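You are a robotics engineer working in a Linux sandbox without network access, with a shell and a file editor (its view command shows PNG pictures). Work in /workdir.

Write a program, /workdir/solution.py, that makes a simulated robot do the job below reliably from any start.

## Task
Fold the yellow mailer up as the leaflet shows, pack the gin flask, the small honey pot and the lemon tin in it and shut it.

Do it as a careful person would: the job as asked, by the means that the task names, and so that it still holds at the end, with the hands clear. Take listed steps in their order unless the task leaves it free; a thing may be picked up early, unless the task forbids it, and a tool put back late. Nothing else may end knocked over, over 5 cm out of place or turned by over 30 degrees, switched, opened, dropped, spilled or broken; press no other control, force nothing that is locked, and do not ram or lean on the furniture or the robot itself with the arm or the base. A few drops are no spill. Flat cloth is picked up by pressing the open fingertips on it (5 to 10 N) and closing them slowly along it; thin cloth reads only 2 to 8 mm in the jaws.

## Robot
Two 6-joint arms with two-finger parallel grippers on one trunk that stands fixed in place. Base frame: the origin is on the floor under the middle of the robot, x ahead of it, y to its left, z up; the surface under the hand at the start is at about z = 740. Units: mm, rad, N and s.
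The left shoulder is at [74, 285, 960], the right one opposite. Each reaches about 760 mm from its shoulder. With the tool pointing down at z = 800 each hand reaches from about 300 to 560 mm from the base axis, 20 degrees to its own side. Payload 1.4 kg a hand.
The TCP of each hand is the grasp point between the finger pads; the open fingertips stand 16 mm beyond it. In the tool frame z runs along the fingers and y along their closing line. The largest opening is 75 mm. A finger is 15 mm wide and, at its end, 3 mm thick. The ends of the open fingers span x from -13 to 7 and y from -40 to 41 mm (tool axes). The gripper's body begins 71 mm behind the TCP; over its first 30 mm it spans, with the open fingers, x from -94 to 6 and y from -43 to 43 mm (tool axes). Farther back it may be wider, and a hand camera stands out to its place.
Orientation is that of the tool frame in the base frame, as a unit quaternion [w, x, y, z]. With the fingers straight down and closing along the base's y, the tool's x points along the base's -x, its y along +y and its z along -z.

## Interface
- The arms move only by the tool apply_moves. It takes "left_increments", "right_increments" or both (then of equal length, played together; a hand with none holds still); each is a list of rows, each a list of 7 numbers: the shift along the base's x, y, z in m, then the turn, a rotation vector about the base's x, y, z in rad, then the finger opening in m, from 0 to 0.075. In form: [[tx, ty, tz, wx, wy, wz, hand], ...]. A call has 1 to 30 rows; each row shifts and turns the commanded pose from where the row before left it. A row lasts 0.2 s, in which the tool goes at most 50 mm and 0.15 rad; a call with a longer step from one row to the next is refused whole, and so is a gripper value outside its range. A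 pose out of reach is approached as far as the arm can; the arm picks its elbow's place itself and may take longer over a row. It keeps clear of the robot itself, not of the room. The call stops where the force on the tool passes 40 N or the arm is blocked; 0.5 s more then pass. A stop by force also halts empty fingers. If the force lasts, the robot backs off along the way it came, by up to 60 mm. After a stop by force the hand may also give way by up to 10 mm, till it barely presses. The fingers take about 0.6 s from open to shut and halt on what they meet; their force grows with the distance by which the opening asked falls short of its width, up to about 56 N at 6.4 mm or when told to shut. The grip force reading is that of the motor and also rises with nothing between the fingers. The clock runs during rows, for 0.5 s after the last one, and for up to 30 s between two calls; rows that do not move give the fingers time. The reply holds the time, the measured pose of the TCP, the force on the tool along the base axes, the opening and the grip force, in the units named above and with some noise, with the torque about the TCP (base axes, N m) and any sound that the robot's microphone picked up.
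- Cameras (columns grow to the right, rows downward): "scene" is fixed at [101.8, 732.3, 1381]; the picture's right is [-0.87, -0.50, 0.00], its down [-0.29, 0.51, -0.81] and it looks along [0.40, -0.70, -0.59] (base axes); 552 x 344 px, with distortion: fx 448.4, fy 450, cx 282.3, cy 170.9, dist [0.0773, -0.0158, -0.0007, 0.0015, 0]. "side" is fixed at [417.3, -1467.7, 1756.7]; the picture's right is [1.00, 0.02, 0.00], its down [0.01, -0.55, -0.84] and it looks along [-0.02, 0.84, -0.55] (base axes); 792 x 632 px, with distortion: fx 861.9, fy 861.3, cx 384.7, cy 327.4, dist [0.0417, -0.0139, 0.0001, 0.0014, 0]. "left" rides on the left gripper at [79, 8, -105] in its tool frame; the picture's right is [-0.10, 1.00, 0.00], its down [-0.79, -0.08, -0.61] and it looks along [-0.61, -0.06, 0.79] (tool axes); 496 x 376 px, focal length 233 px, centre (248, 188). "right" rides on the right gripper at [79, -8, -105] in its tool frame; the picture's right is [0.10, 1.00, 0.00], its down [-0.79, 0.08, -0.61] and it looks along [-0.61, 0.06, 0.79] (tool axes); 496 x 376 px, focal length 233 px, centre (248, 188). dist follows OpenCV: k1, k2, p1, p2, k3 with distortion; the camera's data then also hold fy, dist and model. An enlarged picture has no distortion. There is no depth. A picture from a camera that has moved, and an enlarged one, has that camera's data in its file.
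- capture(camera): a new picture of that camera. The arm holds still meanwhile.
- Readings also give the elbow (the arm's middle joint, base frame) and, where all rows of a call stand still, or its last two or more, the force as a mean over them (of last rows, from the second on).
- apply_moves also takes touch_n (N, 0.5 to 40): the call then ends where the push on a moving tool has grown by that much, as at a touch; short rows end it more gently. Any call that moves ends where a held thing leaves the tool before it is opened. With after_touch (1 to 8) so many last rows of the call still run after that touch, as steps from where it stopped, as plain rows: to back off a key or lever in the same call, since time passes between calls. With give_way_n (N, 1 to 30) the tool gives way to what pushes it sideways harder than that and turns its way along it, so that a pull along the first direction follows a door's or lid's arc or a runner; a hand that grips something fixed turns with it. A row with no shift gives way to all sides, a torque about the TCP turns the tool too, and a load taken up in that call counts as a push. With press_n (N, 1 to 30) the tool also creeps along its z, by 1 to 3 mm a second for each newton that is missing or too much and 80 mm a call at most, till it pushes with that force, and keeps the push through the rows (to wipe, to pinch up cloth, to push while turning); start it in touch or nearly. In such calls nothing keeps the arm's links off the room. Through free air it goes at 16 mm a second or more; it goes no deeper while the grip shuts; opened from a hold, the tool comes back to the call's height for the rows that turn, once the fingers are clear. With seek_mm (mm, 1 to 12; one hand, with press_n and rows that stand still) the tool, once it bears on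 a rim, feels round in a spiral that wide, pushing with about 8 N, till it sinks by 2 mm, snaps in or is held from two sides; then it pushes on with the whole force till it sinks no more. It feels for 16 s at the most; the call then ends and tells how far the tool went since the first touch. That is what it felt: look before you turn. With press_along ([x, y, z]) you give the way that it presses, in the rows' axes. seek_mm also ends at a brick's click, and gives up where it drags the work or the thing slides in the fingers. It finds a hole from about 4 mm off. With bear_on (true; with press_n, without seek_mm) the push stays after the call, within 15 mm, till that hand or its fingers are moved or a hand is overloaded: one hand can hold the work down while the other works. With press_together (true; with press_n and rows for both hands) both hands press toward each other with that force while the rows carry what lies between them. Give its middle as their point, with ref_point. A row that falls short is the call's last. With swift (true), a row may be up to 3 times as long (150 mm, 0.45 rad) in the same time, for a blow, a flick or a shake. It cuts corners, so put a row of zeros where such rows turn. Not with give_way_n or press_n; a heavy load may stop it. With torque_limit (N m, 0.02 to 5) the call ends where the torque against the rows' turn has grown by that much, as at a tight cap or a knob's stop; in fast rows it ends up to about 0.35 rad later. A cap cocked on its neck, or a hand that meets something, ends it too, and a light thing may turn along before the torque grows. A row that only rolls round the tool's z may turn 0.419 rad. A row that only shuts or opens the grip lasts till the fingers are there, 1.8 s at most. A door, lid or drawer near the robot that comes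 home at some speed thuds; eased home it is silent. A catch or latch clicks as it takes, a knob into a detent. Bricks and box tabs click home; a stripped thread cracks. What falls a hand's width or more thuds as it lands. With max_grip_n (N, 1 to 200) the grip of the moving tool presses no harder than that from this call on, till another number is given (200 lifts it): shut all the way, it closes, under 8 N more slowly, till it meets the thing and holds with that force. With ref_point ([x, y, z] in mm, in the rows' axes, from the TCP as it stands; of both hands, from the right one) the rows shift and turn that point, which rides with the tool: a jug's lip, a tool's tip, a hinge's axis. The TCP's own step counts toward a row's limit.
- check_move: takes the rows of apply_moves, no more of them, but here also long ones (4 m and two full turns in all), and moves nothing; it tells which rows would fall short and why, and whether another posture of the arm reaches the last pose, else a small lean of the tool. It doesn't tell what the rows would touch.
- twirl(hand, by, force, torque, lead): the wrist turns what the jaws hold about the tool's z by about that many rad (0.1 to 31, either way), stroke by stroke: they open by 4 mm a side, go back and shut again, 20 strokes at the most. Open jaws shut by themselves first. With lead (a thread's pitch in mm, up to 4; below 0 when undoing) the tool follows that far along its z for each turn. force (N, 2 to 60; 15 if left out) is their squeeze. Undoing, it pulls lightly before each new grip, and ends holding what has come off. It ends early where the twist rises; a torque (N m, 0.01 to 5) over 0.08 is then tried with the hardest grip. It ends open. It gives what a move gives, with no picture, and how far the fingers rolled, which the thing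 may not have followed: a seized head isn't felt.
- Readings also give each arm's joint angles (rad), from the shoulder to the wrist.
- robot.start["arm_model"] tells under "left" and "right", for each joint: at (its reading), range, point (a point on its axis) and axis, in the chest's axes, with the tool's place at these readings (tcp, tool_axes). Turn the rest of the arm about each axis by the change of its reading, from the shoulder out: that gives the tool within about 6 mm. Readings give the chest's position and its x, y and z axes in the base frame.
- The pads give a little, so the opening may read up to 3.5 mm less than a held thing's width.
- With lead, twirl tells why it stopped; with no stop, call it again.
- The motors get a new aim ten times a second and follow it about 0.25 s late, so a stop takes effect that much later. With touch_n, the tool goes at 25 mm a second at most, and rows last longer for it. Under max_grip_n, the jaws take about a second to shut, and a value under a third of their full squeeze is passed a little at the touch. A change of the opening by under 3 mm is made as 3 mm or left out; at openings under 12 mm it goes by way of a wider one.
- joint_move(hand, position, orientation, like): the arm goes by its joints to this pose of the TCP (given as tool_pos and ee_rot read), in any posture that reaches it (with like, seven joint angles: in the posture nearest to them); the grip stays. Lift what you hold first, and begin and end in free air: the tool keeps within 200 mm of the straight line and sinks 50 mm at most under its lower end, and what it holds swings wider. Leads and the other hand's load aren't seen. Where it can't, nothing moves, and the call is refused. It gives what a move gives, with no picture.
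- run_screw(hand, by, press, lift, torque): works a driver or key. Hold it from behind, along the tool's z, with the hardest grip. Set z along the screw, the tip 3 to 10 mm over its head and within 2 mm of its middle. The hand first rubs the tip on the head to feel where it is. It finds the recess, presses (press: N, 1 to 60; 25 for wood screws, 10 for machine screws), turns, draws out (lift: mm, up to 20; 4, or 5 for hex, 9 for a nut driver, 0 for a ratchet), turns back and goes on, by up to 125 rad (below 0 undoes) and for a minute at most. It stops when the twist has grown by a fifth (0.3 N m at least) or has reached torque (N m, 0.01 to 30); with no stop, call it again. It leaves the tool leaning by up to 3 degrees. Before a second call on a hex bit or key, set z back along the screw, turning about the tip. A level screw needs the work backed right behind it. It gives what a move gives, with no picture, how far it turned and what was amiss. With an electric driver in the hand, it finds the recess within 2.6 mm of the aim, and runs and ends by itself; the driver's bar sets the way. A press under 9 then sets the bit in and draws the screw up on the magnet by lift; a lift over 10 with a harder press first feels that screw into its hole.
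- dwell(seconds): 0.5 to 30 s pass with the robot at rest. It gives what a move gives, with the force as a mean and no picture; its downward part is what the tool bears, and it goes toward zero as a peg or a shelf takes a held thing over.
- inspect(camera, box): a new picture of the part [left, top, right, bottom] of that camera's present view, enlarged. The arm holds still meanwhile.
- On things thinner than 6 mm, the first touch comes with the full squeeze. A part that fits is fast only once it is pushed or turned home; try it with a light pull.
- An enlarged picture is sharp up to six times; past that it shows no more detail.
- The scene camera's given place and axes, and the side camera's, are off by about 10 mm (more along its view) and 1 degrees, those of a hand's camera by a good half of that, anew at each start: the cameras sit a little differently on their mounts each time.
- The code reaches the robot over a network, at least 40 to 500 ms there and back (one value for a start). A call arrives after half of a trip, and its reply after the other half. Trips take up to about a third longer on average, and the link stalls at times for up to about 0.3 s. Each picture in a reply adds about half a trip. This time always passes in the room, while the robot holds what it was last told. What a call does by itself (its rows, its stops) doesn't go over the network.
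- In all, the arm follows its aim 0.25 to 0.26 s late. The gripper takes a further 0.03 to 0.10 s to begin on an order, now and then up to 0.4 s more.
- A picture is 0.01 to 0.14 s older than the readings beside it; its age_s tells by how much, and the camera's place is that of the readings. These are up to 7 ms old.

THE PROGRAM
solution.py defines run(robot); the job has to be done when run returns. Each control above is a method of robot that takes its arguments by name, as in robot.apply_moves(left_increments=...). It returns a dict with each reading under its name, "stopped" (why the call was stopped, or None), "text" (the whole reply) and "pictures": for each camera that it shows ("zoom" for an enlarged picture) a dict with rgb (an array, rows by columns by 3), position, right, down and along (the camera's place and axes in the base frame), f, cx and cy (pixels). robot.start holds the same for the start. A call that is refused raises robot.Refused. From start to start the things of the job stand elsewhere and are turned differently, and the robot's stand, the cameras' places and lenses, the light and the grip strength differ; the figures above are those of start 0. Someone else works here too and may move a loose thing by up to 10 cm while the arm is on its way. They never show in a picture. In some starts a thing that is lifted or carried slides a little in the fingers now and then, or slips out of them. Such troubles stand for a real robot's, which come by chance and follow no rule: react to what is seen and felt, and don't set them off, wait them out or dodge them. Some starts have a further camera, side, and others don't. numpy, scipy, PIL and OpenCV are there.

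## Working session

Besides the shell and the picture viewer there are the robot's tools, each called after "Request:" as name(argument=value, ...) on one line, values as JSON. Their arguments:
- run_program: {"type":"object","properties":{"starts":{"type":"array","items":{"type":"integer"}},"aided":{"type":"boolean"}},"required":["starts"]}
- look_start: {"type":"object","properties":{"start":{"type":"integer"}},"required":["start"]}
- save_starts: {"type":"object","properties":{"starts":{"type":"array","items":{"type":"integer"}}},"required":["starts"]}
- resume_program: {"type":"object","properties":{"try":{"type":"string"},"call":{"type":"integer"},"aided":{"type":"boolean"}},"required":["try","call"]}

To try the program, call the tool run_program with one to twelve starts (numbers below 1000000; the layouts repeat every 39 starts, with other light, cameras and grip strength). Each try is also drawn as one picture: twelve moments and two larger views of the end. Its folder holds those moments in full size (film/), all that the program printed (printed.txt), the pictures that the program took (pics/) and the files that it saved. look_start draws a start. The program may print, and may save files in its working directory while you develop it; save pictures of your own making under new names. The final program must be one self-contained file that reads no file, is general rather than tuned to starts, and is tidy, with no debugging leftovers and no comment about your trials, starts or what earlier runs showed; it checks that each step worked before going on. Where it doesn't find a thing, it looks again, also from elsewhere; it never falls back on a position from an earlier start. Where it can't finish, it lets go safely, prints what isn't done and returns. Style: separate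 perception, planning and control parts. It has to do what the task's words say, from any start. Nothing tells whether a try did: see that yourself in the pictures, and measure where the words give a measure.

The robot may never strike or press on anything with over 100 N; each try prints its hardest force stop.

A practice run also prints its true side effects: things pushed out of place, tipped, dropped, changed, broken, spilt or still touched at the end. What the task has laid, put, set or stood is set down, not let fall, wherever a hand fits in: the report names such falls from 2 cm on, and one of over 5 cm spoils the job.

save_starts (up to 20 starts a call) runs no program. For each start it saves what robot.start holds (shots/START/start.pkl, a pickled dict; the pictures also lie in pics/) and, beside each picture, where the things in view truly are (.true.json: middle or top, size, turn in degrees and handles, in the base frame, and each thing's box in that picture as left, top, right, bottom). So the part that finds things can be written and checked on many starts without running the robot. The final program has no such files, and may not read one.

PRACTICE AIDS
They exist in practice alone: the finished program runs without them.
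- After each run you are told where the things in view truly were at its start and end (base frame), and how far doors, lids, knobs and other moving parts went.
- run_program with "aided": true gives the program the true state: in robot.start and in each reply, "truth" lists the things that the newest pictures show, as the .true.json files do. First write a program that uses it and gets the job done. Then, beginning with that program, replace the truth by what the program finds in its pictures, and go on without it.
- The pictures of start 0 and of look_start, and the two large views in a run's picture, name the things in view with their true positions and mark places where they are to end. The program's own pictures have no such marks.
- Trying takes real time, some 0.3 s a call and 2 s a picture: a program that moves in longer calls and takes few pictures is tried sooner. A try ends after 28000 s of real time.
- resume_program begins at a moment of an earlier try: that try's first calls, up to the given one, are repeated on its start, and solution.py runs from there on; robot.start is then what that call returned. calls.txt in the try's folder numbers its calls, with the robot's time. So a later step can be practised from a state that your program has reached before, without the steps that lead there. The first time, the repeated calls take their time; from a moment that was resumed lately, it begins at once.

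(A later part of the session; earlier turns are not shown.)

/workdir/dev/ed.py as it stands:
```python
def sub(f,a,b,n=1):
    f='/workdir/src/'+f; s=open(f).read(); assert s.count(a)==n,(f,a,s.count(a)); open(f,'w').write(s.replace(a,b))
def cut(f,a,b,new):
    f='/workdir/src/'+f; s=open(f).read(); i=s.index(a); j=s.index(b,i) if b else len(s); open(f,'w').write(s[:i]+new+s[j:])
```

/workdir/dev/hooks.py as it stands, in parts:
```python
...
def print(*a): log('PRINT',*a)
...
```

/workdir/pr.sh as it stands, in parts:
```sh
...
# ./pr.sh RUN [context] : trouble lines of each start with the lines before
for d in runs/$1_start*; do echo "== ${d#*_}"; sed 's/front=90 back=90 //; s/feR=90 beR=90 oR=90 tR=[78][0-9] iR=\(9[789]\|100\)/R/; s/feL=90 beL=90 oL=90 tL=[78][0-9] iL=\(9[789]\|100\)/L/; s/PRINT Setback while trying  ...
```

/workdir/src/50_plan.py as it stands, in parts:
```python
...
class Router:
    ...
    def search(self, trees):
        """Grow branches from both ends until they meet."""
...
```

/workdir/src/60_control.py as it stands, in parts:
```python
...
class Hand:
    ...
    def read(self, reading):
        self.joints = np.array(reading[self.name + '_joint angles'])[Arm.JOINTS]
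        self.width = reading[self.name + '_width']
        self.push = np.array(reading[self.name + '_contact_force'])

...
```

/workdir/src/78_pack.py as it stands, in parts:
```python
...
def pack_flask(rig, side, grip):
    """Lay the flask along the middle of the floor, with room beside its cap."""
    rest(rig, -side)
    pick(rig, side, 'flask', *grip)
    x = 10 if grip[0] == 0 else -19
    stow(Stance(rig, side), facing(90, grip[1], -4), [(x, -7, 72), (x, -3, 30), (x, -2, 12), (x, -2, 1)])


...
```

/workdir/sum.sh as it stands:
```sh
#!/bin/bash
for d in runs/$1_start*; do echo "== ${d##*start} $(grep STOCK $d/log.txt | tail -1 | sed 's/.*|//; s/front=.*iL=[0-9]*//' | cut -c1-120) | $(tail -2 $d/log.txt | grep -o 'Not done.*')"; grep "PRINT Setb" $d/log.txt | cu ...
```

```bash
cd /workdir && sed -n 55,84p runs/136_start65/log.txt | cut -c1-170; echo; grep -A14 "DO shut_lid" runs/136_start75/log.txt | cut -c1-170
```

```text
574 DO shut_lid s=1 s=35 t=14 0.2s
  . 612 lower_li r -4,18,135 lag 0,4,2 w36.7 box 2,0,-2 front=90 back=91 lid=12 tuck=121 feR=90 beR=90 oR=90 tR=82 iR=98 wR=92 feL=90 beL=90 oL=90 tL=80 iL=99 wL=93
  . 613 lower_li r -4,15,131 lag -0,-5,-2 w36.7  tuck=125
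  . 614 lower_li r -4,4,123 lag 0,-7,-4 w36.7  lid=21 tuck=128
  . 615 lower_li r -5,-9,113 lag 1,-6,-7 w34.6  lid=33 tuck=131
  . 616 lower_li r -4,-19,100 lag 0,-3,-7 w35.7  lid=44 tuck=129
  . 617 lower_li r -4,-31,78 lag 0,4,1 w35.7  lid=64 tuck=123
  . 618 lower_li r -5,-33,67 lag 1,3,-1 w35.5  lid=73
  . 619 tuck_in r -3,-40,72 lag -1,-4,-3 w55.7  tuck=102
  . 620 tuck_in r -5,-38,73 lag 1,-9,-10 w59.9 
  . 621 tuck_in r -5,-36,70 lag 1,-12,-14 w59.7 
  . 622 tuck_in r -3,-44,111 lag -2,-5,-2 w59.9  lid=49 tuck=76
 626 v123 STOCK q0.99 [408.  -3. -91.] err[ 1.6 -2.3 -0.3]  | lid=43 tuck=76 wR=92 wL=93 flask[30. 23. 12.]y179 pot[ 36. -29.  18.] tin[-48. -18.  10.]
626 DO shut_lid_again s=1 s=35 t=14 0.1s
  . 645 lower_li r -3,-33,87 lag -1,9,6 w36.1 box -3,3,-0 lid=63 tuck=104
  . 646 lower_li r -4,-35,75 lag -1,8,4 w36.1  lid=71
  . 647 lower_li r -5,-31,69 lag 0,2,-3 w35.9  lid=74 tuck=115
  . 648 tuck_in r -5,-39,72 lag 0,-5,-3 w55.9  tuck=101
  . 649 tuck_in r -6,-36,72 lag 2,-12,-9 w59.9 
  . 650 tuck_in r -7,-33,71 lag 3,-15,-14 w59.9 
  . 651 tuck_in r -1,-47,108 lag -4,-1,1 w59.9 
 657 v127 STOCK q0.99 [408.  -3. -91.] err[ 1.2 -2.7 -0.1] tuck=92/102 | lid=73 tuck=102 wR=92 wL=93 flask[30. 24. 12.]y-180 pot[ 36. -29.  18.] tin[-48. -18.  10.]
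657 DO press_lid s=1 0.0s
 668 v130 STOCK q0.99 [408.  -2. -91.] err[ 1.1 -2.5 -0.1] tuck=92/102 | lid=73 tuck=102 wR=92 wL=93 flask[30. 24. 12.]y-179 pot[ 36. -29.  18.] tin[-48. -18.  10.]
668 DO press_lid s=1 0.0s
 678 v133 STOCK q0.99 [409.  -2. -91.] err[ 1.2 -2.4 -0.2] tuck=92/102 | lid=73 tuck=102 wR=92 wL=93 flask[30. 25. 12.]y-179 pot[ 36. -29.  18.] tin[-48. -18.  10.]
678 DO press_lid s=-1 0.0s
 687 v136 STOCK q0.99 [408.  -3. -91.] err[ 1.2 -2.5 -0.2] tuck=92/102 | lid=73 tuck=102 wR=92 wL=93 flask[30. 24. 12.]y-179 pot[ 35. -29.  18.] tin[-48. -18.  10.]
687 DO press_lid s=-1 0.0s
 697 v139 STOCK q0.99 [409.  -3. -91.] err[ 1.6 -2.4 -0.2] tuck=92/102 | lid=73 tuck=102 wR=92 wL=93 flask[30. 24. 12.]y-179 pot[ 35. -29.  18.] tin[-48. -18.  10.]

719 DO shut_lid s=1 s=35 t=14 0.2s
  . 759 lower_li r -6,16,136 lag 2,6,2 w36.4 box -5,-1,-2 front=90 back=91 lid=13 tuck=118 feR=90 beR=90 oR=90 tR=81 iR=98 wR=93 feL=90 beL=90 oL=90 tL=81 iL=98 wL=93
  . 760 lower_li r -6,14,132 lag 2,-3,-3 w36.4  tuck=123
  . 761 lower_li r -7,3,125 lag 2,-6,-6 w36.4  lid=22 tuck=126
  . 762 lower_li r -7,-11,113 lag 3,-4,-7 w36.7  lid=34
  . 763 lower_li r -8,-20,101 lag 4,-2,-8 w36.9  lid=44
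  . 764 lower_li r -7,-31,79 lag 3,4,0 w36.7  lid=64 tuck=122
765 STOP in row 4 (right hand): the held thing left the tool; the commanded  [] lower_lid:2463<shut_lid:2487
  . 766 lower_li r -7,-33,67 lag 3,3,-0 w36.4 l -295,-82,208 lag -0,-1,0 w74.9  lid=73
  . 766 lower_li r -7,-33,67 lag 3,3,-0 w36.4 
  . 767 tuck_in r -5,-42,67 lag 1,-2,2 w55.6  lid=78 tuck=100
  . 768 tuck_in r -5,-44,63 lag 1,-4,1 w59.8  lid=85 tuck=94
  . 769 tuck_in r -3,-45,54 lag -1,-3,2 w59.8  lid=91 tuck=88
  . 770 tuck_in r -2,-49,106 lag -2,1,2 w59.8 
 774 v145 STOCK q0.99 [399.   5. 268.] err[ 6.5 -1.5 -0. ]  | lid=91 tuck=88 wR=93 wL=93 flask[-14.  23.  12.]y1 pot[-33. -25.  18.] tin[ 49. -21.  10.]
```

View /workdir/runs/136_start65/film.png

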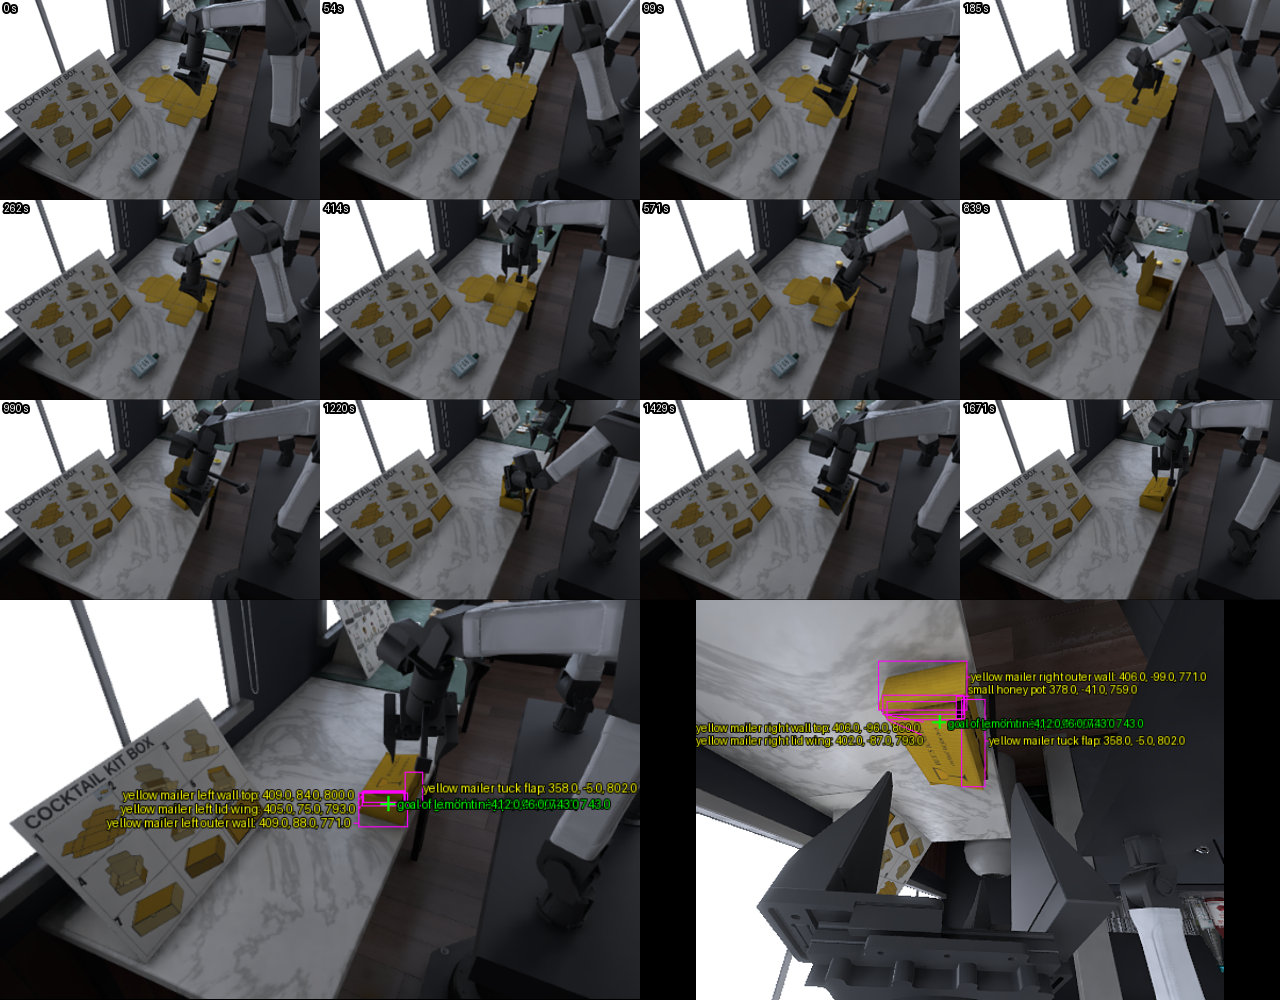

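```bash
cd /workdir && cat src/30_mailer.py; cat src/72_things.py
```

```text
# ======================================================================================
# Models: the mailer and the things that go in it
# ======================================================================================

CARD = 3.0
ENDS = {RIGHT: 'R', LEFT: 'L'}
LOCKED = {'outer': 90, 'top': 81, 'inner': 99, 'front ear': 90, 'back ear': 90}


def mailer_panels():
    """Each panel of the flat blank: parent, point and axis of its crease, and outline.

    The mailer's frame lies in the middle of its base, x toward the right wall, y toward the lid.
    """
    def whole(half):
        return half + [(-x, y) for x, y in half[::-1]]

    ear = [(90, 57.4), (136, 57.4), (139, 60.8), (139, 93), (114.5, 108), (90, 109.3)]
    wing = [(82, 114), (92, 117), (102.5, 125.3), (129.6, 158.3), (129.6, 192.7), (82, 209.6)]
    tuck = [(76.6, 216.7), (76.6, 249), (75, 256.5), (70.7, 263), (64.2, 267.3), (56.6, 268.8)]
    panels = {
        'base': (None, (0, 0), (1, 0), whole([(93.3, -54), (93.3, 54)])),
        'front': ('base', (0, -54), (-1, 0), whole([(90, -54), (90, -111.2), (10.5, -111.2), (7.4, -103.8), (1, -100.7)])),
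        'back': ('base', (0, 54), (1, 0), whole([(90, 54), (90, 112)])),
        'lid': ('back', (0, 112), (1, 0), whole([(82, 112), (82, 216.7)])),
        'tuck': ('lid', (0, 216.7), (1, 0), whole(tuck))}
    for side, end in ENDS.items():
        for name, parent, crease, outline in (
                ('front ear', 'front', 90, [(x, -y) for x, y in ear]),
                ('back ear', 'back', 90, ear),
                ('outer', 'base', 93.3, [(93.3, -55.2), (151.3, -55.2), (151.3, 55.2), (93.3, 55.2)]),
                ('top', 'outer' + end, 151.3, [(151.3, -51.2), (158.2, -51), (158.2, 51), (151.3, 51.2)]),
                ('inner', 'top' + end, 158.2, [(158.2, -51), (213, -48.3), (213, 48.3), (158.2, 51)]),
                ('wing', 'lid', 82, wing)):
            panels[name + end] = (parent, (side * crease, 0), (0, -side), [(side * x, y) for x, y in outline])
    return {name: (parent, vec(*point, 0), vec(*axis, 0), np.array([(x, y, 0.) for x, y in outline]))
            for name, (parent, point, axis, outline) in panels.items()}


PANELS = mailer_panels()
CREASES = list(PANELS)[1:]
EARS = [name for name in CREASES if 'ear' in name]


def panel_grid(outline):
    """Points spread evenly over a panel."""
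    cells = itertools.product(*(np.arange(a + 6, b, 22) for a, b in zip(outline.min(0)[:2], outline.max(0)[:2])))
    return np.array([(*cell, 0) for cell in cells if cv2.pointPolygonTest(outline[:, :2].astype('f4'), cell, False) > 0])


GRIDS = {name: panel_grid(panel[3]) for name, panel in PANELS.items()}


def lineage(name):
    """The panel and all that it hangs on, down to the base."""
    return [] if name == 'base' else [name] + lineage(PANELS[name][0])


def folded(name, angles):
    """Axes and origin, in the mailer's frame, of a panel's flat coordinates at these crease angles."""
    parent, point, axis, _ = PANELS[name]
    if parent is None:
        return np.eye(3), np.zeros(3)
    turn, origin = folded(parent, angles)
    fold = about(axis, angles.get(name, 0))
    return turn @ fold, origin + turn @ (point - fold @ point)


@dataclass
class Mailer:
    """Where the mailer lies, how far each crease is folded, and at which ends the side wall has clicked home."""
    x: float
    y: float
    yaw: float
    angles: dict = field(default_factory=lambda: dict.fromkeys(CREASES, 0.))
    locked: tuple = ()

    @property
    def centre(self):
        return vec(self.x, self.y, TABLE + CARD / 2)

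    @property
    def turn(self):
        return about(Z, self.yaw)

    @property
    def pose(self):
        return vec(self.x, self.y, self.yaw)

    def at(self, x, y, yaw):
        return replace(self, x=x, y=y, yaw=yaw, angles=dict(self.angles))

    def bent(self, angles):
        return replace(self, angles={**self.angles, **angles})

    def held(self):
        """The creases that no longer change, and their angles: those that the locked sides hold, and folded wings."""
        held = {name + ENDS[end]: angle for end in self.locked for name, angle in LOCKED.items()}
        if len(self.locked) == 2:
            held.update({'wing' + mark: 92 for mark in ENDS.values() if self.angles['wing' + mark] > 72}, front=89.5, back=89.5)
        return held

    def local(self, points):
        return (points - self.centre) @ self.turn

    def frames(self):
        """Axes and origin of every panel's flat coordinates in the base frame."""
        frames = {'base': (self.turn, self.centre)}
        for name in CREASES:
            parent, point, axis, _ = PANELS[name]
            turn, origin = frames[parent]
            fold = about(axis, self.angles[name])
            frames[name] = turn @ fold, origin + turn @ (point - fold @ point)
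        return frames

    def outlines(self):
        return [PANELS[name][3] @ turn.T + origin for name, (turn, origin) in self.frames().items()]

    def grid(self):
        return np.vstack([GRIDS[name] @ turn.T + origin for name, (turn, origin) in self.frames().items()])

    def rim(self):
        """Points round all panels, for keeping the card clear of other things."""
        return np.vstack([np.vstack([o, (o + np.roll(o, 1, 0)) / 2]) for o in self.outlines()] + [self.grid()])

    def blocks(self):
        blocks = []
        for name, (turn, origin) in self.frames().items():
            low, high = PANELS[name][3].min(0), PANELS[name][3].max(0)
            blocks.append(Block(name, origin + turn @ (low + high) / 2, (high - low + CARD * Z) / 2, turn))
        return blocks


SIZES = {'flask': vec(108, 54, 23), 'pot': vec(41, 41, 33), 'tin': vec(52, 52, 19)}


@dataclass
class Thing:
    """One of the things to pack, by the middle of its foot; the flask's cap points along its yaw."""
    name: str
    x: float
    y: float
    yaw: float = 0.
    floor: float = TABLE

    @property
    def foot(self):
        return vec(self.x, self.y, self.floor)

    @property
    def size(self):
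        return SIZES[self.name]

    def block(self):
        return Block(self.name, self.foot + self.size[2] / 2 * Z, self.size / 2, about(Z, self.yaw))


def leaflet_block(x, y, yaw, width=420):
    """The leaning leaflet and its prop, by the corner on the counter at the robot's right."""
    turn = about(Z, yaw) @ about(Y, 36)
    half = vec(70, width / 2, 165)
    return Block('leaflet', vec(x, y, TABLE) + turn @ half, half, turn)


# ======================================================================================
# Skills: handling the things
# ======================================================================================

GRIP_FORCE = {'flask': 35, 'pot': 22, 'tin': 22}


def pick(rig, side, name, yaw, pitch):
    """Take a thing from the counter and lift it a little."""
    world, hand = rig.world, rig.hands[side]
    for _ in range(3):
        rig.travel(side, grasp_of(world.things[name], yaw, pitch).back(65).moved(2.5 * max(0, pitch - 22) * Z))
        if rig.spot(side, name) < 12:
            break
    thing = world.things[name]
    grasp = grasp_of(thing, yaw, pitch)
    if pitch > 22:
        rig.travel(side, grasp.back(65))
    rig.move({side: grasp.back(32)}, free=True)
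    rig.settle(side)
    rig.keep_clear(side, [grasp.back(distance) for distance in (24, 12, 0)], world.solids(but=name))
    rig.move({side: grasp}, step=12)
    rig.move({side: Goal(width=0)}, hold=5, max_grip_n=GRIP_FORCE[name])
    rig.require(abs(hand.width + 1 - thing.size[1]) < 4.5, f'the fingers missed the {name}')
    hand.load = Load(world.things.pop(name), *rig.pose(side))
    rig.move({side: hand.goal.moved(20 * Z)}, step=10)


def set_down(rig, side, foot, turn):
    """Carry the held thing low over the counter and set it down with its foot at this place."""
    hand = rig.hands[side]
    load, goal = hand.load, Goal(foot, turn, 0, at=hand.load.foot)
    rig.travel(side, goal.moved(20 * Z))
    rig.settle(side, 3)
    rig.move({side: goal.moved(-Z)}, step=5, hold=1)
    hand.load = None
    rig.move({side: Goal(width=min(OPEN, load.thing.size[1] + 20))}, hold=3)
    rig.move({side: hand.goal.back(55)})


def park(rig, side, name, grip, target, yaw):
    """Move a thing to another place on the counter."""
    pick(rig, side, name, *grip)
    set_down(rig, side, target.foot, grasp_of(target, yaw, grip[1]).turn)
    rig.world.things[name] = target


def put_back(rig, side):
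    """Return the held thing to where it was taken from."""
    load = rig.hands[side].load
    set_down(rig, side, load.thing.foot, load.turn)
    rig.world.things[load.thing.name] = load.thing
```

```bash
cd /workdir && for d in runs/129_* runs/131_* runs/133_* runs/136_*; do grep -B1 "DO shut_lid " $d/log.txt | head -1 | sed 's/.*| //; s/front=.*iL=[0-9]*//' | cut -c1-120 | tr '\n' ' '; echo " -> ${d##*runs/} $(grep STOCK $d/log.txt | tail -1 | grep -o ' lid=[0-9-]* tuck=[0-9]* w'|tail -1)"; done | grep flask
```

```text
lid=-1 tuck=33 wR=101 wL=102 flask[14. 21. 12.]y180 pot[ 37. -29.  18.] tin[-46. -20.  10.]  -> 129_start44  lid=91 tuck=88 w
lid=-1 tuck=38 wR=101 wL=94 flask[17. 22. 12.]y-179 pot[ 38. -27.  18.] tin[-47. -22.  10.]  -> 129_start45  lid=91 tuck=88 w
lid=-1 tuck=33 wR=92 wL=101 flask[-18.  22.  12.]y-1 pot[-36. -25.  18.] tin[ 45. -24.  10.]  -> 129_start49  lid=91 tuck=88 w
lid=-1 tuck=33 wR=93 wL=101 flask[-28.  21.  12.]y3 pot[-37. -27.  18.] tin[ 47. -16.  10.]  -> 129_start50  lid=67 tuck=104 w
lid=-1 tuck=33 wR=93 wL=101 flask[-26.  24.  12.]y0 pot[-38. -25.  18.] tin[ 47. -16.  10.]  -> 129_start52  lid=20 tuck=68 w
lid=-1 tuck=32 wR=93 wL=93 flask[-16.  22.  12.]y-1 pot[-37. -25.  18.] tin[ 45. -24.  10.]  -> 129_start53  lid=91 tuck=88 w
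lid=-1 tuck=33 wR=101 wL=101 flask[14. 22. 12.]y-180 pot[ 38. -25.  18.] tin[-43. -21.  10.]  -> 129_start54  lid=91 tuck=88 w
lid=-1 tuck=32 wR=93 wL=94 flask[15. 24. 12.]y-178 pot[ 35. -25.  18.] tin[-47. -19.  10.]  -> 129_start55  lid=91 tuck=88 w
lid=-1 tuck=33 wR=92 wL=101 flask[11. 22. 12.]y179 pot[ 38. -26.  18.] tin[-47. -20.  10.]  -> 129_start56  lid=91 tuck=88 w
lid=-1 tuck=33 wR=93 wL=101 flask[13. 20. 12.]y179 pot[ 37. -27.  18.] tin[-48. -21.  10.]  -> 129_start59  lid=91 tuck=88 w
lid=-1 tuck=31 wR=101 wL=94 flask[24. 22. 12.]y179 pot[ 33. -29.  18.] tin[-43. -21.  10.]  -> 131_start39  lid=83 tuck=95 w
lid=-1 tuck=33 wR=92 wL=101 flask[21. 23. 12.]y179 pot[ 33. -27.  18.] tin[-47. -19.  10.]  -> 131_start60  lid=91 tuck=88 w
lid=-1 tuck=32 wR=101 wL=93 flask[15. 23. 12.]y179 pot[ 38. -25.  18.] tin[-47. -20.  10.]  -> 131_start63  lid=91 tuck=88 w
lid=-1 tuck=33 wR=95 wL=95 flask[11. 22. 12.]y-180 pot[ 36. -25.  18.] tin[-47. -22.  10.]  -> 131_start66  lid=91 tuck=88 w
lid=-1 tuck=33 wR=94 wL=101 flask[-12.  24.  12.]y1 pot[-34. -23.  18.] tin[ 48. -15.  10.]  -> 131_start68  lid=91 tuck=88 w
lid=-1 tuck=32 wR=93 wL=92 flask[-13.  21.  12.]y-1 pot[-37. -26.  18.] tin[ 47. -24.  10.]  -> 131_start69  lid=91 tuck=88 w
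lid=-1 tuck=33 wR=101 wL=93 flask[-13.  23.  12.]y-1 pot[-35. -24.  18.] tin[ 48. -13.  10.]  -> 131_start70  lid=91 tuck=88 w
lid=-1 tuck=33 wR=101 wL=94 flask[-11.  23.  12.]y-0 pot[-39. -25.  18.] tin[ 54. -11.  10.]  -> 131_start71  lid=91 tuck=88 w
lid=-1 tuck=33 wR=101 wL=101 flask[23. 18. 12.]y178 pot[ 36. -29.  18.] tin[-49. -24.  10.]  -> 131_start72  lid=91 tuck=88 w
lid=-1 tuck=33 wR=94 wL=101 flask[21. 23. 12.]y-180 pot[ 38. -25.  18.] tin[-47. -16.  10.]  -> 133_start100  lid=91 tuck=88 w
lid=-1 tuck=32 wR=101 wL=101 flask[-10.  23.  12.]y-1 pot[-35. -26.  18.] tin[ 44. -24.  10.]  -> 136_start51  lid=91 tuck=88 w
lid=-1 tuck=33 wR=101 wL=102 flask[30. 22. 12.]y179 pot[ 35. -28.  18.] tin[-48. -18.  10.]  -> 136_start65  lid=73 tuck=102 w
lid=-1 tuck=33 wR=101 wL=92 flask[-13.  23.  12.]y-0 pot[-42. -26.  18.] tin[ 47. -23.  10.]  -> 136_start73  lid=91 tuck=88 w
lid=-1 tuck=33 wR=102 wL=101 flask[-13.  23.  12.]y1 pot[-33. -25.  18.] tin[ 48. -21.  10.]  -> 136_start75  lid=91 tuck=88 w
lid=-1 tuck=33 wR=94 wL=101 flask[20. 25. 12.]y180 pot[ 37. -25.  18.] tin[-44. -18.  10.]  -> 136_start77  lid=91 tuck=88 w
lid=-1 tuck=33 wR=101 wL=101 flask[-13.  22.  12.]y-1 pot[-39. -24.  18.] tin[ 45. -25.  10.]  -> 136_start78  lid=91 tuck=88 w
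```

```bash
cd /workdir && cat > dev/fl.py <<'E'
import re,glob,sys
for d in sorted(sum((glob.glob(f'/workdir/runs/{r}_start*') for r in sys.argv[1:]),[])):
    L=open(d+'/log.txt').read().split('\n'); out=[]; do=None
    for l in L:
        if ' DO ' in l: do=l.split(' DO ')[1]
        elif 'STOCK' in l and do and 'flask[' in l:
            m=re.search(r'flask\[ *(-?\d+)\. +(-?\d+)\.',l); k=do.split()[0]
            if k in('pack_flask','make_room','pack_round'):
                nm=k if k!='pack_round' else re.search(r'n=(\w+)',do)[1]
                ex=''
                if nm in('pot','tin'):
                    mm=re.search(nm+r'\[ *(-?\d+)\. +(-?\d+)\.',l); ex=f'({mm[1]},{mm[2]})' if mm else ''
                out.append((re.search(r's=(-?\d)',do)[1]+' '+(re.search(r'g=\[(.*?)\]',do)[1] if nm=='pack_flask' else nm[:4])+f': {m[1]},{m[2]}'+ex).ljust(18))
            do=None
    if out: print(d[-12:].ljust(13),' '.join(out))
E
python3 dev/fl.py 129 131 133 136; grep -n "def grasp_of" -A22 src/50_plan.py; grep -n "def facing" -A16 src/50_plan.py; grep -n "def leaning" -A8 src/50_plan.py
```

```text
/129_start44  -1 180  10: 12,-3  -1 make: 14,22     1 pot: 12,24(37,-22) 1 tin: 12,25(-45,-18)
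/129_start45  -1 180   0: 14,-3  -1 make: 16,22     1 pot: 17,26(37,-21) 1 tin: 17,26(-47,-19)
/129_start46  -1  0 10: -21,-2   -1 make: -21,23   
/129_start49  -1  0 10: -20,-2   -1 make: -17,22    1 pot: -17,24      1 pot: -17,24      1 pot: -17,24      1 pot: -18,24(-36,-22) 1 tin: -18,25(45,-19)
/129_start50  -1  0 10: -22,-2   -1 make: -21,23    1 pot: -22,24(-35,-22) 1 tin: -29,25(47,-11)
/129_start52  -1  0 10: -21,-1   -1 make: -20,22    1 pot: -21,24(-37,-23) 1 tin: -28,24(48,-13)
/129_start53  -1  0 10: -18,-0   -1 make: -14,22    1 pot: -15,24(-37,-23) 1 tin: -14,26(46,-17)
/129_start54  -1 180   0: 13,-3  -1 make: 13,22     1 pot: 13,26(37,-22) 1 tin: 13,26(-46,-19)
/129_start55  -1 180  10: 9,-2   -1 make: 9,22      1 pot: 9,23(36,-22) 1 tin: 13,26(-47,-17)
/129_start56  -1 180  10: 7,-2   -1 make: 7,23      1 pot: 6,23(36,-22) 1 tin: 11,25(-47,-18)
/129_start59  -1 180  10: 13,-3  -1 make: 13,18     1 pot: 13,22(37,-24) 1 tin: 14,26(-47,-19)
/131_start39  -1 180   0: 18,-2  -1 make: 20,23     1 pot: 20,25(36,-23) 1 tin: 23,25(-46,-20)
/131_start60  -1 180   0: 17,-2  -1 make: 18,24     1 pot: 18,24(34,-22) 1 tin: 21,26(-47,-17)
/131_start63  -1 180  10: 15,-3  -1 make: 16,21     1 pot: 16,24(37,-22) 1 tin: 15,26(-46,-19)
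/131_start66  -1 180  10: 13,-3  -1 make: 12,22     1 pot: 11,26(34,-22) 1 tin: 11,26(-47,-19)
/131_start68  -1  0 10: -14,-0   -1 make: -15,22    1 pot: -15,25(-37,-22) 1 tin: -14,26(46,-20)
/131_start69  -1  0 10: -11,-2   -1 make: -10,23    1 pot: -9,25(-36,-22) 1 tin: -11,26(48,-18)
/131_start70  -1  0 10: -13,-2   -1 make: -12,23    1 pot: -12,23      1 pot: -13,25(-36,-22) 1 tin: -14,25(45,-22)
/131_start71  -1  0 10: -10,-1   -1 make: -11,22    1 pot: -12,25(-36,-21) 1 tin: -13,25(45,-20)
/131_start72  -1 180   0: 16,-5  -1 make: 19,22     1 pot: 19,23(35,-25) 1 tin: 23,25(-48,-17)
133_start100  -1 180  10: 16,-1  -1 make: 17,21     1 pot: 17,26(37,-21) 1 tin: 20,26(-47,-15)
/136_start51  -1  0 10: -11,-2   -1 make: -9,21     1 pot: -9,25(-33,-22) 1 tin: -10,27(46,-17)
/136_start65  -1 180   0: 19,-3  -1 make: 19,22     1 pot: 19,24(35,-23) 1 tin: 29,25(-48,-16)
/136_start73  -1  0 10: -9,-2    -1 make: -6,21     1 pot: -6,23(-38,-22) 1 tin: -6,23       1 tin: -8,23       1 tin: -13,26(46,-19)
/136_start74  -1  0 10: -12,-3   -1 make: -12,23    1 pot: -13,26(-34,-21) 1 tin: -14,26(45,-19)
/136_start75  -1  0 10: -13,-3   -1 make: -12,23    1 pot: -12,26(-35,-21) 1 tin: -15,25(47,-17)
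/136_start77  -1 180  10: 16,-2  -1 make: 17,24     1 pot: 17,25(35,-22) 1 tin: 18,26(-46,-16)
/136_start78  -1  0 10: -11,-1   -1 make: -12,22    1 pot: -11,25(-37,-22) 1 tin: -14,26(47,-19)
204:def grasp_of(thing, yaw, pitch):
205-    """The hand round a thing; for the flask, yaw counts from the way its cap points."""
206-    flask = thing.name == 'flask'
207-    middle = thing.foot + about(Z, thing.yaw) @ vec(-7 * flask, 0, thing.size[2] / 2 + 1)
208-    return Goal(middle, tool(yaw + thing.yaw * flask, pitch), min(OPEN, thing.size[1] + 24), at=-6 * Z)
209-
210-
211-def grips_of(name, side, pitches):
212-    yaws = (0, 180) if name == 'flask' else side * vec(15, 45, -15, 75, -45, 105)
213-    return [(yaw, pitch) for pitch in pitches for yaw in yaws]
214-
215-
216-class Load:
217-    """A held thing: where it was taken from, and how it sits in the hand that took it at this pose."""
218-
219-    def __init__(self, thing, place, turn):
220-        self.thing, self.turn, self.foot = thing, turn, (thing.foot - place) @ turn * [1, 0, 1]
221-        counts, inner = np.ceil(thing.size / 20).astype(int), thing.size / 2 - 9
222-        points = np.array(list(itertools.product(*map(np.linspace, -inner, inner, counts + 1))))
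223-        if thing.name != 'flask':
224-            points[:, :2] *= np.minimum(inner[0] / np.maximum(norm(points[:, :2]), 1), 1)[:, None]
225-        block = thing.block()
226-        self.points = self.foot + (points @ block.turn.T + block.centre - thing.foot) @ turn
293:def facing(yaw=0, pitch=0, roll=0):
294-    """As tool, for a hand that faces the lid."""
295-    return tool(yaw + 90, pitch, roll)
296-
297-
298-def leaning(pitch, roll):
299-    return about(Y, roll) @ facing(0, pitch)
300-
301-
302-def on_panel(name, angles, point, along, camera, **rest):
303-    """Fingertips at a point of a panel's flat coordinates, with the fingers and the camera in its plane."""
304-    turn, origin = folded(name, angles)
305-    return Goal(origin + turn @ vec(*point), turn @ axes(vec(*along, 0), vec(*camera, 0)), **rest)
306-
307-
308-def outside_of(name, angles, point, gap=CARD / 2):
309-    """A point just off a panel's outer face, and the direction that folds the panel further."""
298:def leaning(pitch, roll):
299-    return about(Y, roll) @ facing(0, pitch)
300-
301-
302-def on_panel(name, angles, point, along, camera, **rest):
303-    """Fingertips at a point of a panel's flat coordinates, with the fingers and the camera in its plane."""
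304-    turn, origin = folded(name, angles)
305-    return Goal(origin + turn @ vec(*point), turn @ axes(vec(*along, 0), vec(*camera, 0)), **rest)
306-
```

```bash
cd /workdir && python3 - <<'E'
exec(open('/workdir/dev/ed.py').read())
sub('78_pack.py',"x = 10 if grip[0] == 0 else -19","x = 10.5 if grip[0] == 0 else -15 - 0.3 * grip[1]")
E
cat dev/st.py; OMP_NUM_THREADS=1 timeout 500 python3 dev/st.py v 136_start74:-1 2>&1 | cut -c1-200 | tail -30; grep -n "DO\|STOCK\|PRINT" runs/136_start74/log.txt | tail -16 | sed 's/front=90 back=90 //' | cut -c1-170
```

```text
exec(open('/workdir/dev/sim.py').read().split("if __name__")[0])
def saved(run,n=None):
    fs=sorted(glob.glob(f'/workdir/runs/{run}/s*.pkl'),key=lambda f:int(f.split('/s')[-1][:-4]))
    d=pickle.load(open(fs[0] if n is None else fs[-1] if n<0 else f'/workdir/runs/{run}/s{n}.pkl','rb')); rig=Rig(Fake(0))
    rig.world=World(Mailer(*d['mailer']),{t['name']:Thing(**t) for t in d['things']},[Block(**b) for b in d['fixtures']],d['counter'],d['done'])
    for s,(a,g,c) in d['hands'].items(): h=rig.hands[s]; vars(h).update(a); h.goal=Goal(**g); h.calibration.value,h.calibration.information=c
    return Dry(rig)
def why(r,sk,pose=None,things=(),caution=0):
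    try: sk(Rehearsal(r,pose,things,caution)); return 'ok'
    except Infeasible as e: return str(e)[-24:]+' '+'<'.join(f.name[:10] for f in traceback.extract_tb(e.__traceback__)[1:4])
def finish(r,name,verbose=False):
    out=[]; t0=time.time()
    for i in range(60):
        try:
            for s in NAMES: step_back(r,s)
            w=next_work(r)
            if not w: break
            sk=plan(r,w); out.append(describe(sk)); sk(r)
        except Setback as e: out.append('FAIL '+w.name+': '+str(e)+' '+'<'.join(f.name[:10] for f in traceback.extract_tb(e.__traceback__)[1:4])); break
    print(name,'cpu %.0f'%(time.time()-t0),'n',len(out),'sl',sum('slide' in o for o in out),'pk',sum('park' in o for o in out),r.world.mailer.pose.round(),out[-1] if out and ('FAIL' in out[-1] or 's=1 s=35 t=14' not in out[-1]) else '',flush=True)
    if verbose: print('\n'.join('   '+o for o in out))
if __name__=='__main__' and len(sys.argv)>2:
    for run in sys.argv[2:]:
        run,*n=run.split(':'); finish(saved(run,*map(int,n)),run,sys.argv[1]=='v')
136_start74 cpu 121 n 1 sl 0 pk 0 [407. -23. -88.] FAIL shut the lid: no way was found to shut the lid plan<plan_work<require
   FAIL shut the lid: no way was found to shut the lid plan<plan_work<require
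57:592 DO slide_by_side s=-1 e=-1 p=46 p=[402. -25. -90.] 0.1s
59: 608 v130 STOCK q0.93 [401. -26. -90.] err[-3.4 -1.5 -0.3] tuck=5/-0 | lid=-13 tuck=-0 wR=-1 wL=0 flask[-14.  26.  12.]y-1 pot[-35. -21.  18.] tin[ 44. -18.  10.]
60:608 DO twist_wings  0.1s
61: 627 v134 STOCK q0.94 [403. -28. -90.] err[-3.  -1.3 -0.1]  | lid=-15 tuck=-0 wR=41 wL=40 flask[-14.  25.  12.]y-0 pot[-36. -23.  18.] tin[ 43. -21.  10.]
62:627 DO twist_tuck s=1 0.1s
63: 650 v138 STOCK q0.94 [408. -22. -88.] err[-2.3 -1.3 -0.2] wL=50/40 | lid=-7 tuck=44 wR=41 wL=40 flask[-13.  24.  12.]y0 pot[-31. -26.  18.] tin[ 46. -23.  10.]
64:650 DO fold_wing s=1 0.1s
65: 674 v142 STOCK q0.95 [407. -21. -88.] err[-2.3 -0.8  0.1] wR=92/98 wL=50/40 | lid=-10 tuck=34 wR=98 wL=40 flask[-13.  24.  12.]y-0 pot[-31. -25.  18.] tin[ 47. -22.  
66:674 DO fold_wing s=-1 0.1s
67: 697 v146 STOCK q0.97 [407. -23. -88.] err[-2.4 -0.8  0.1] wR=92/98 wL=92/101 | lid=-11 tuck=33 wR=98 wL=101 flask[-13.  24.  12.]y-0 pot[-31. -25.  18.] tin[ 48. -22.
68:PRINT Setback while trying to shut the lid: no way was found to shut the lid.
70: 707 v148 STOCK q0.97 [408. -23. -88.] err[-2.5 -0.6  0. ] wR=92/98 wL=92/101 | lid=-11 tuck=33 wR=98 wL=101 flask[-13.  24.  12.]y-0 pot[-31. -25.  18.] tin[ 48. -22.
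71:PRINT Setback while trying to shut the lid: no way was found to shut the lid.
73: 717 v150 STOCK q0.97 [407. -23. -88.] err[-2.7 -0.8  0.1] wR=92/98 wL=92/101 | lid=-11 tuck=33 wR=98 wL=101 flask[-13.  24.  12.]y-0 pot[-31. -25.  18.] tin[ 48. -22.
74:PRINT Setback while trying to shut the lid: no way was found to shut the lid.
76: 727 v152 STOCK q0.97 [407. -23. -88.] err[-2.4 -0.8  0. ] wR=92/98 wL=92/101 | lid=-11 tuck=33 wR=98 wL=101 flask[-13.  24.  12.]y-0 pot[-31. -25.  18.] tin[ 48. -22.
```

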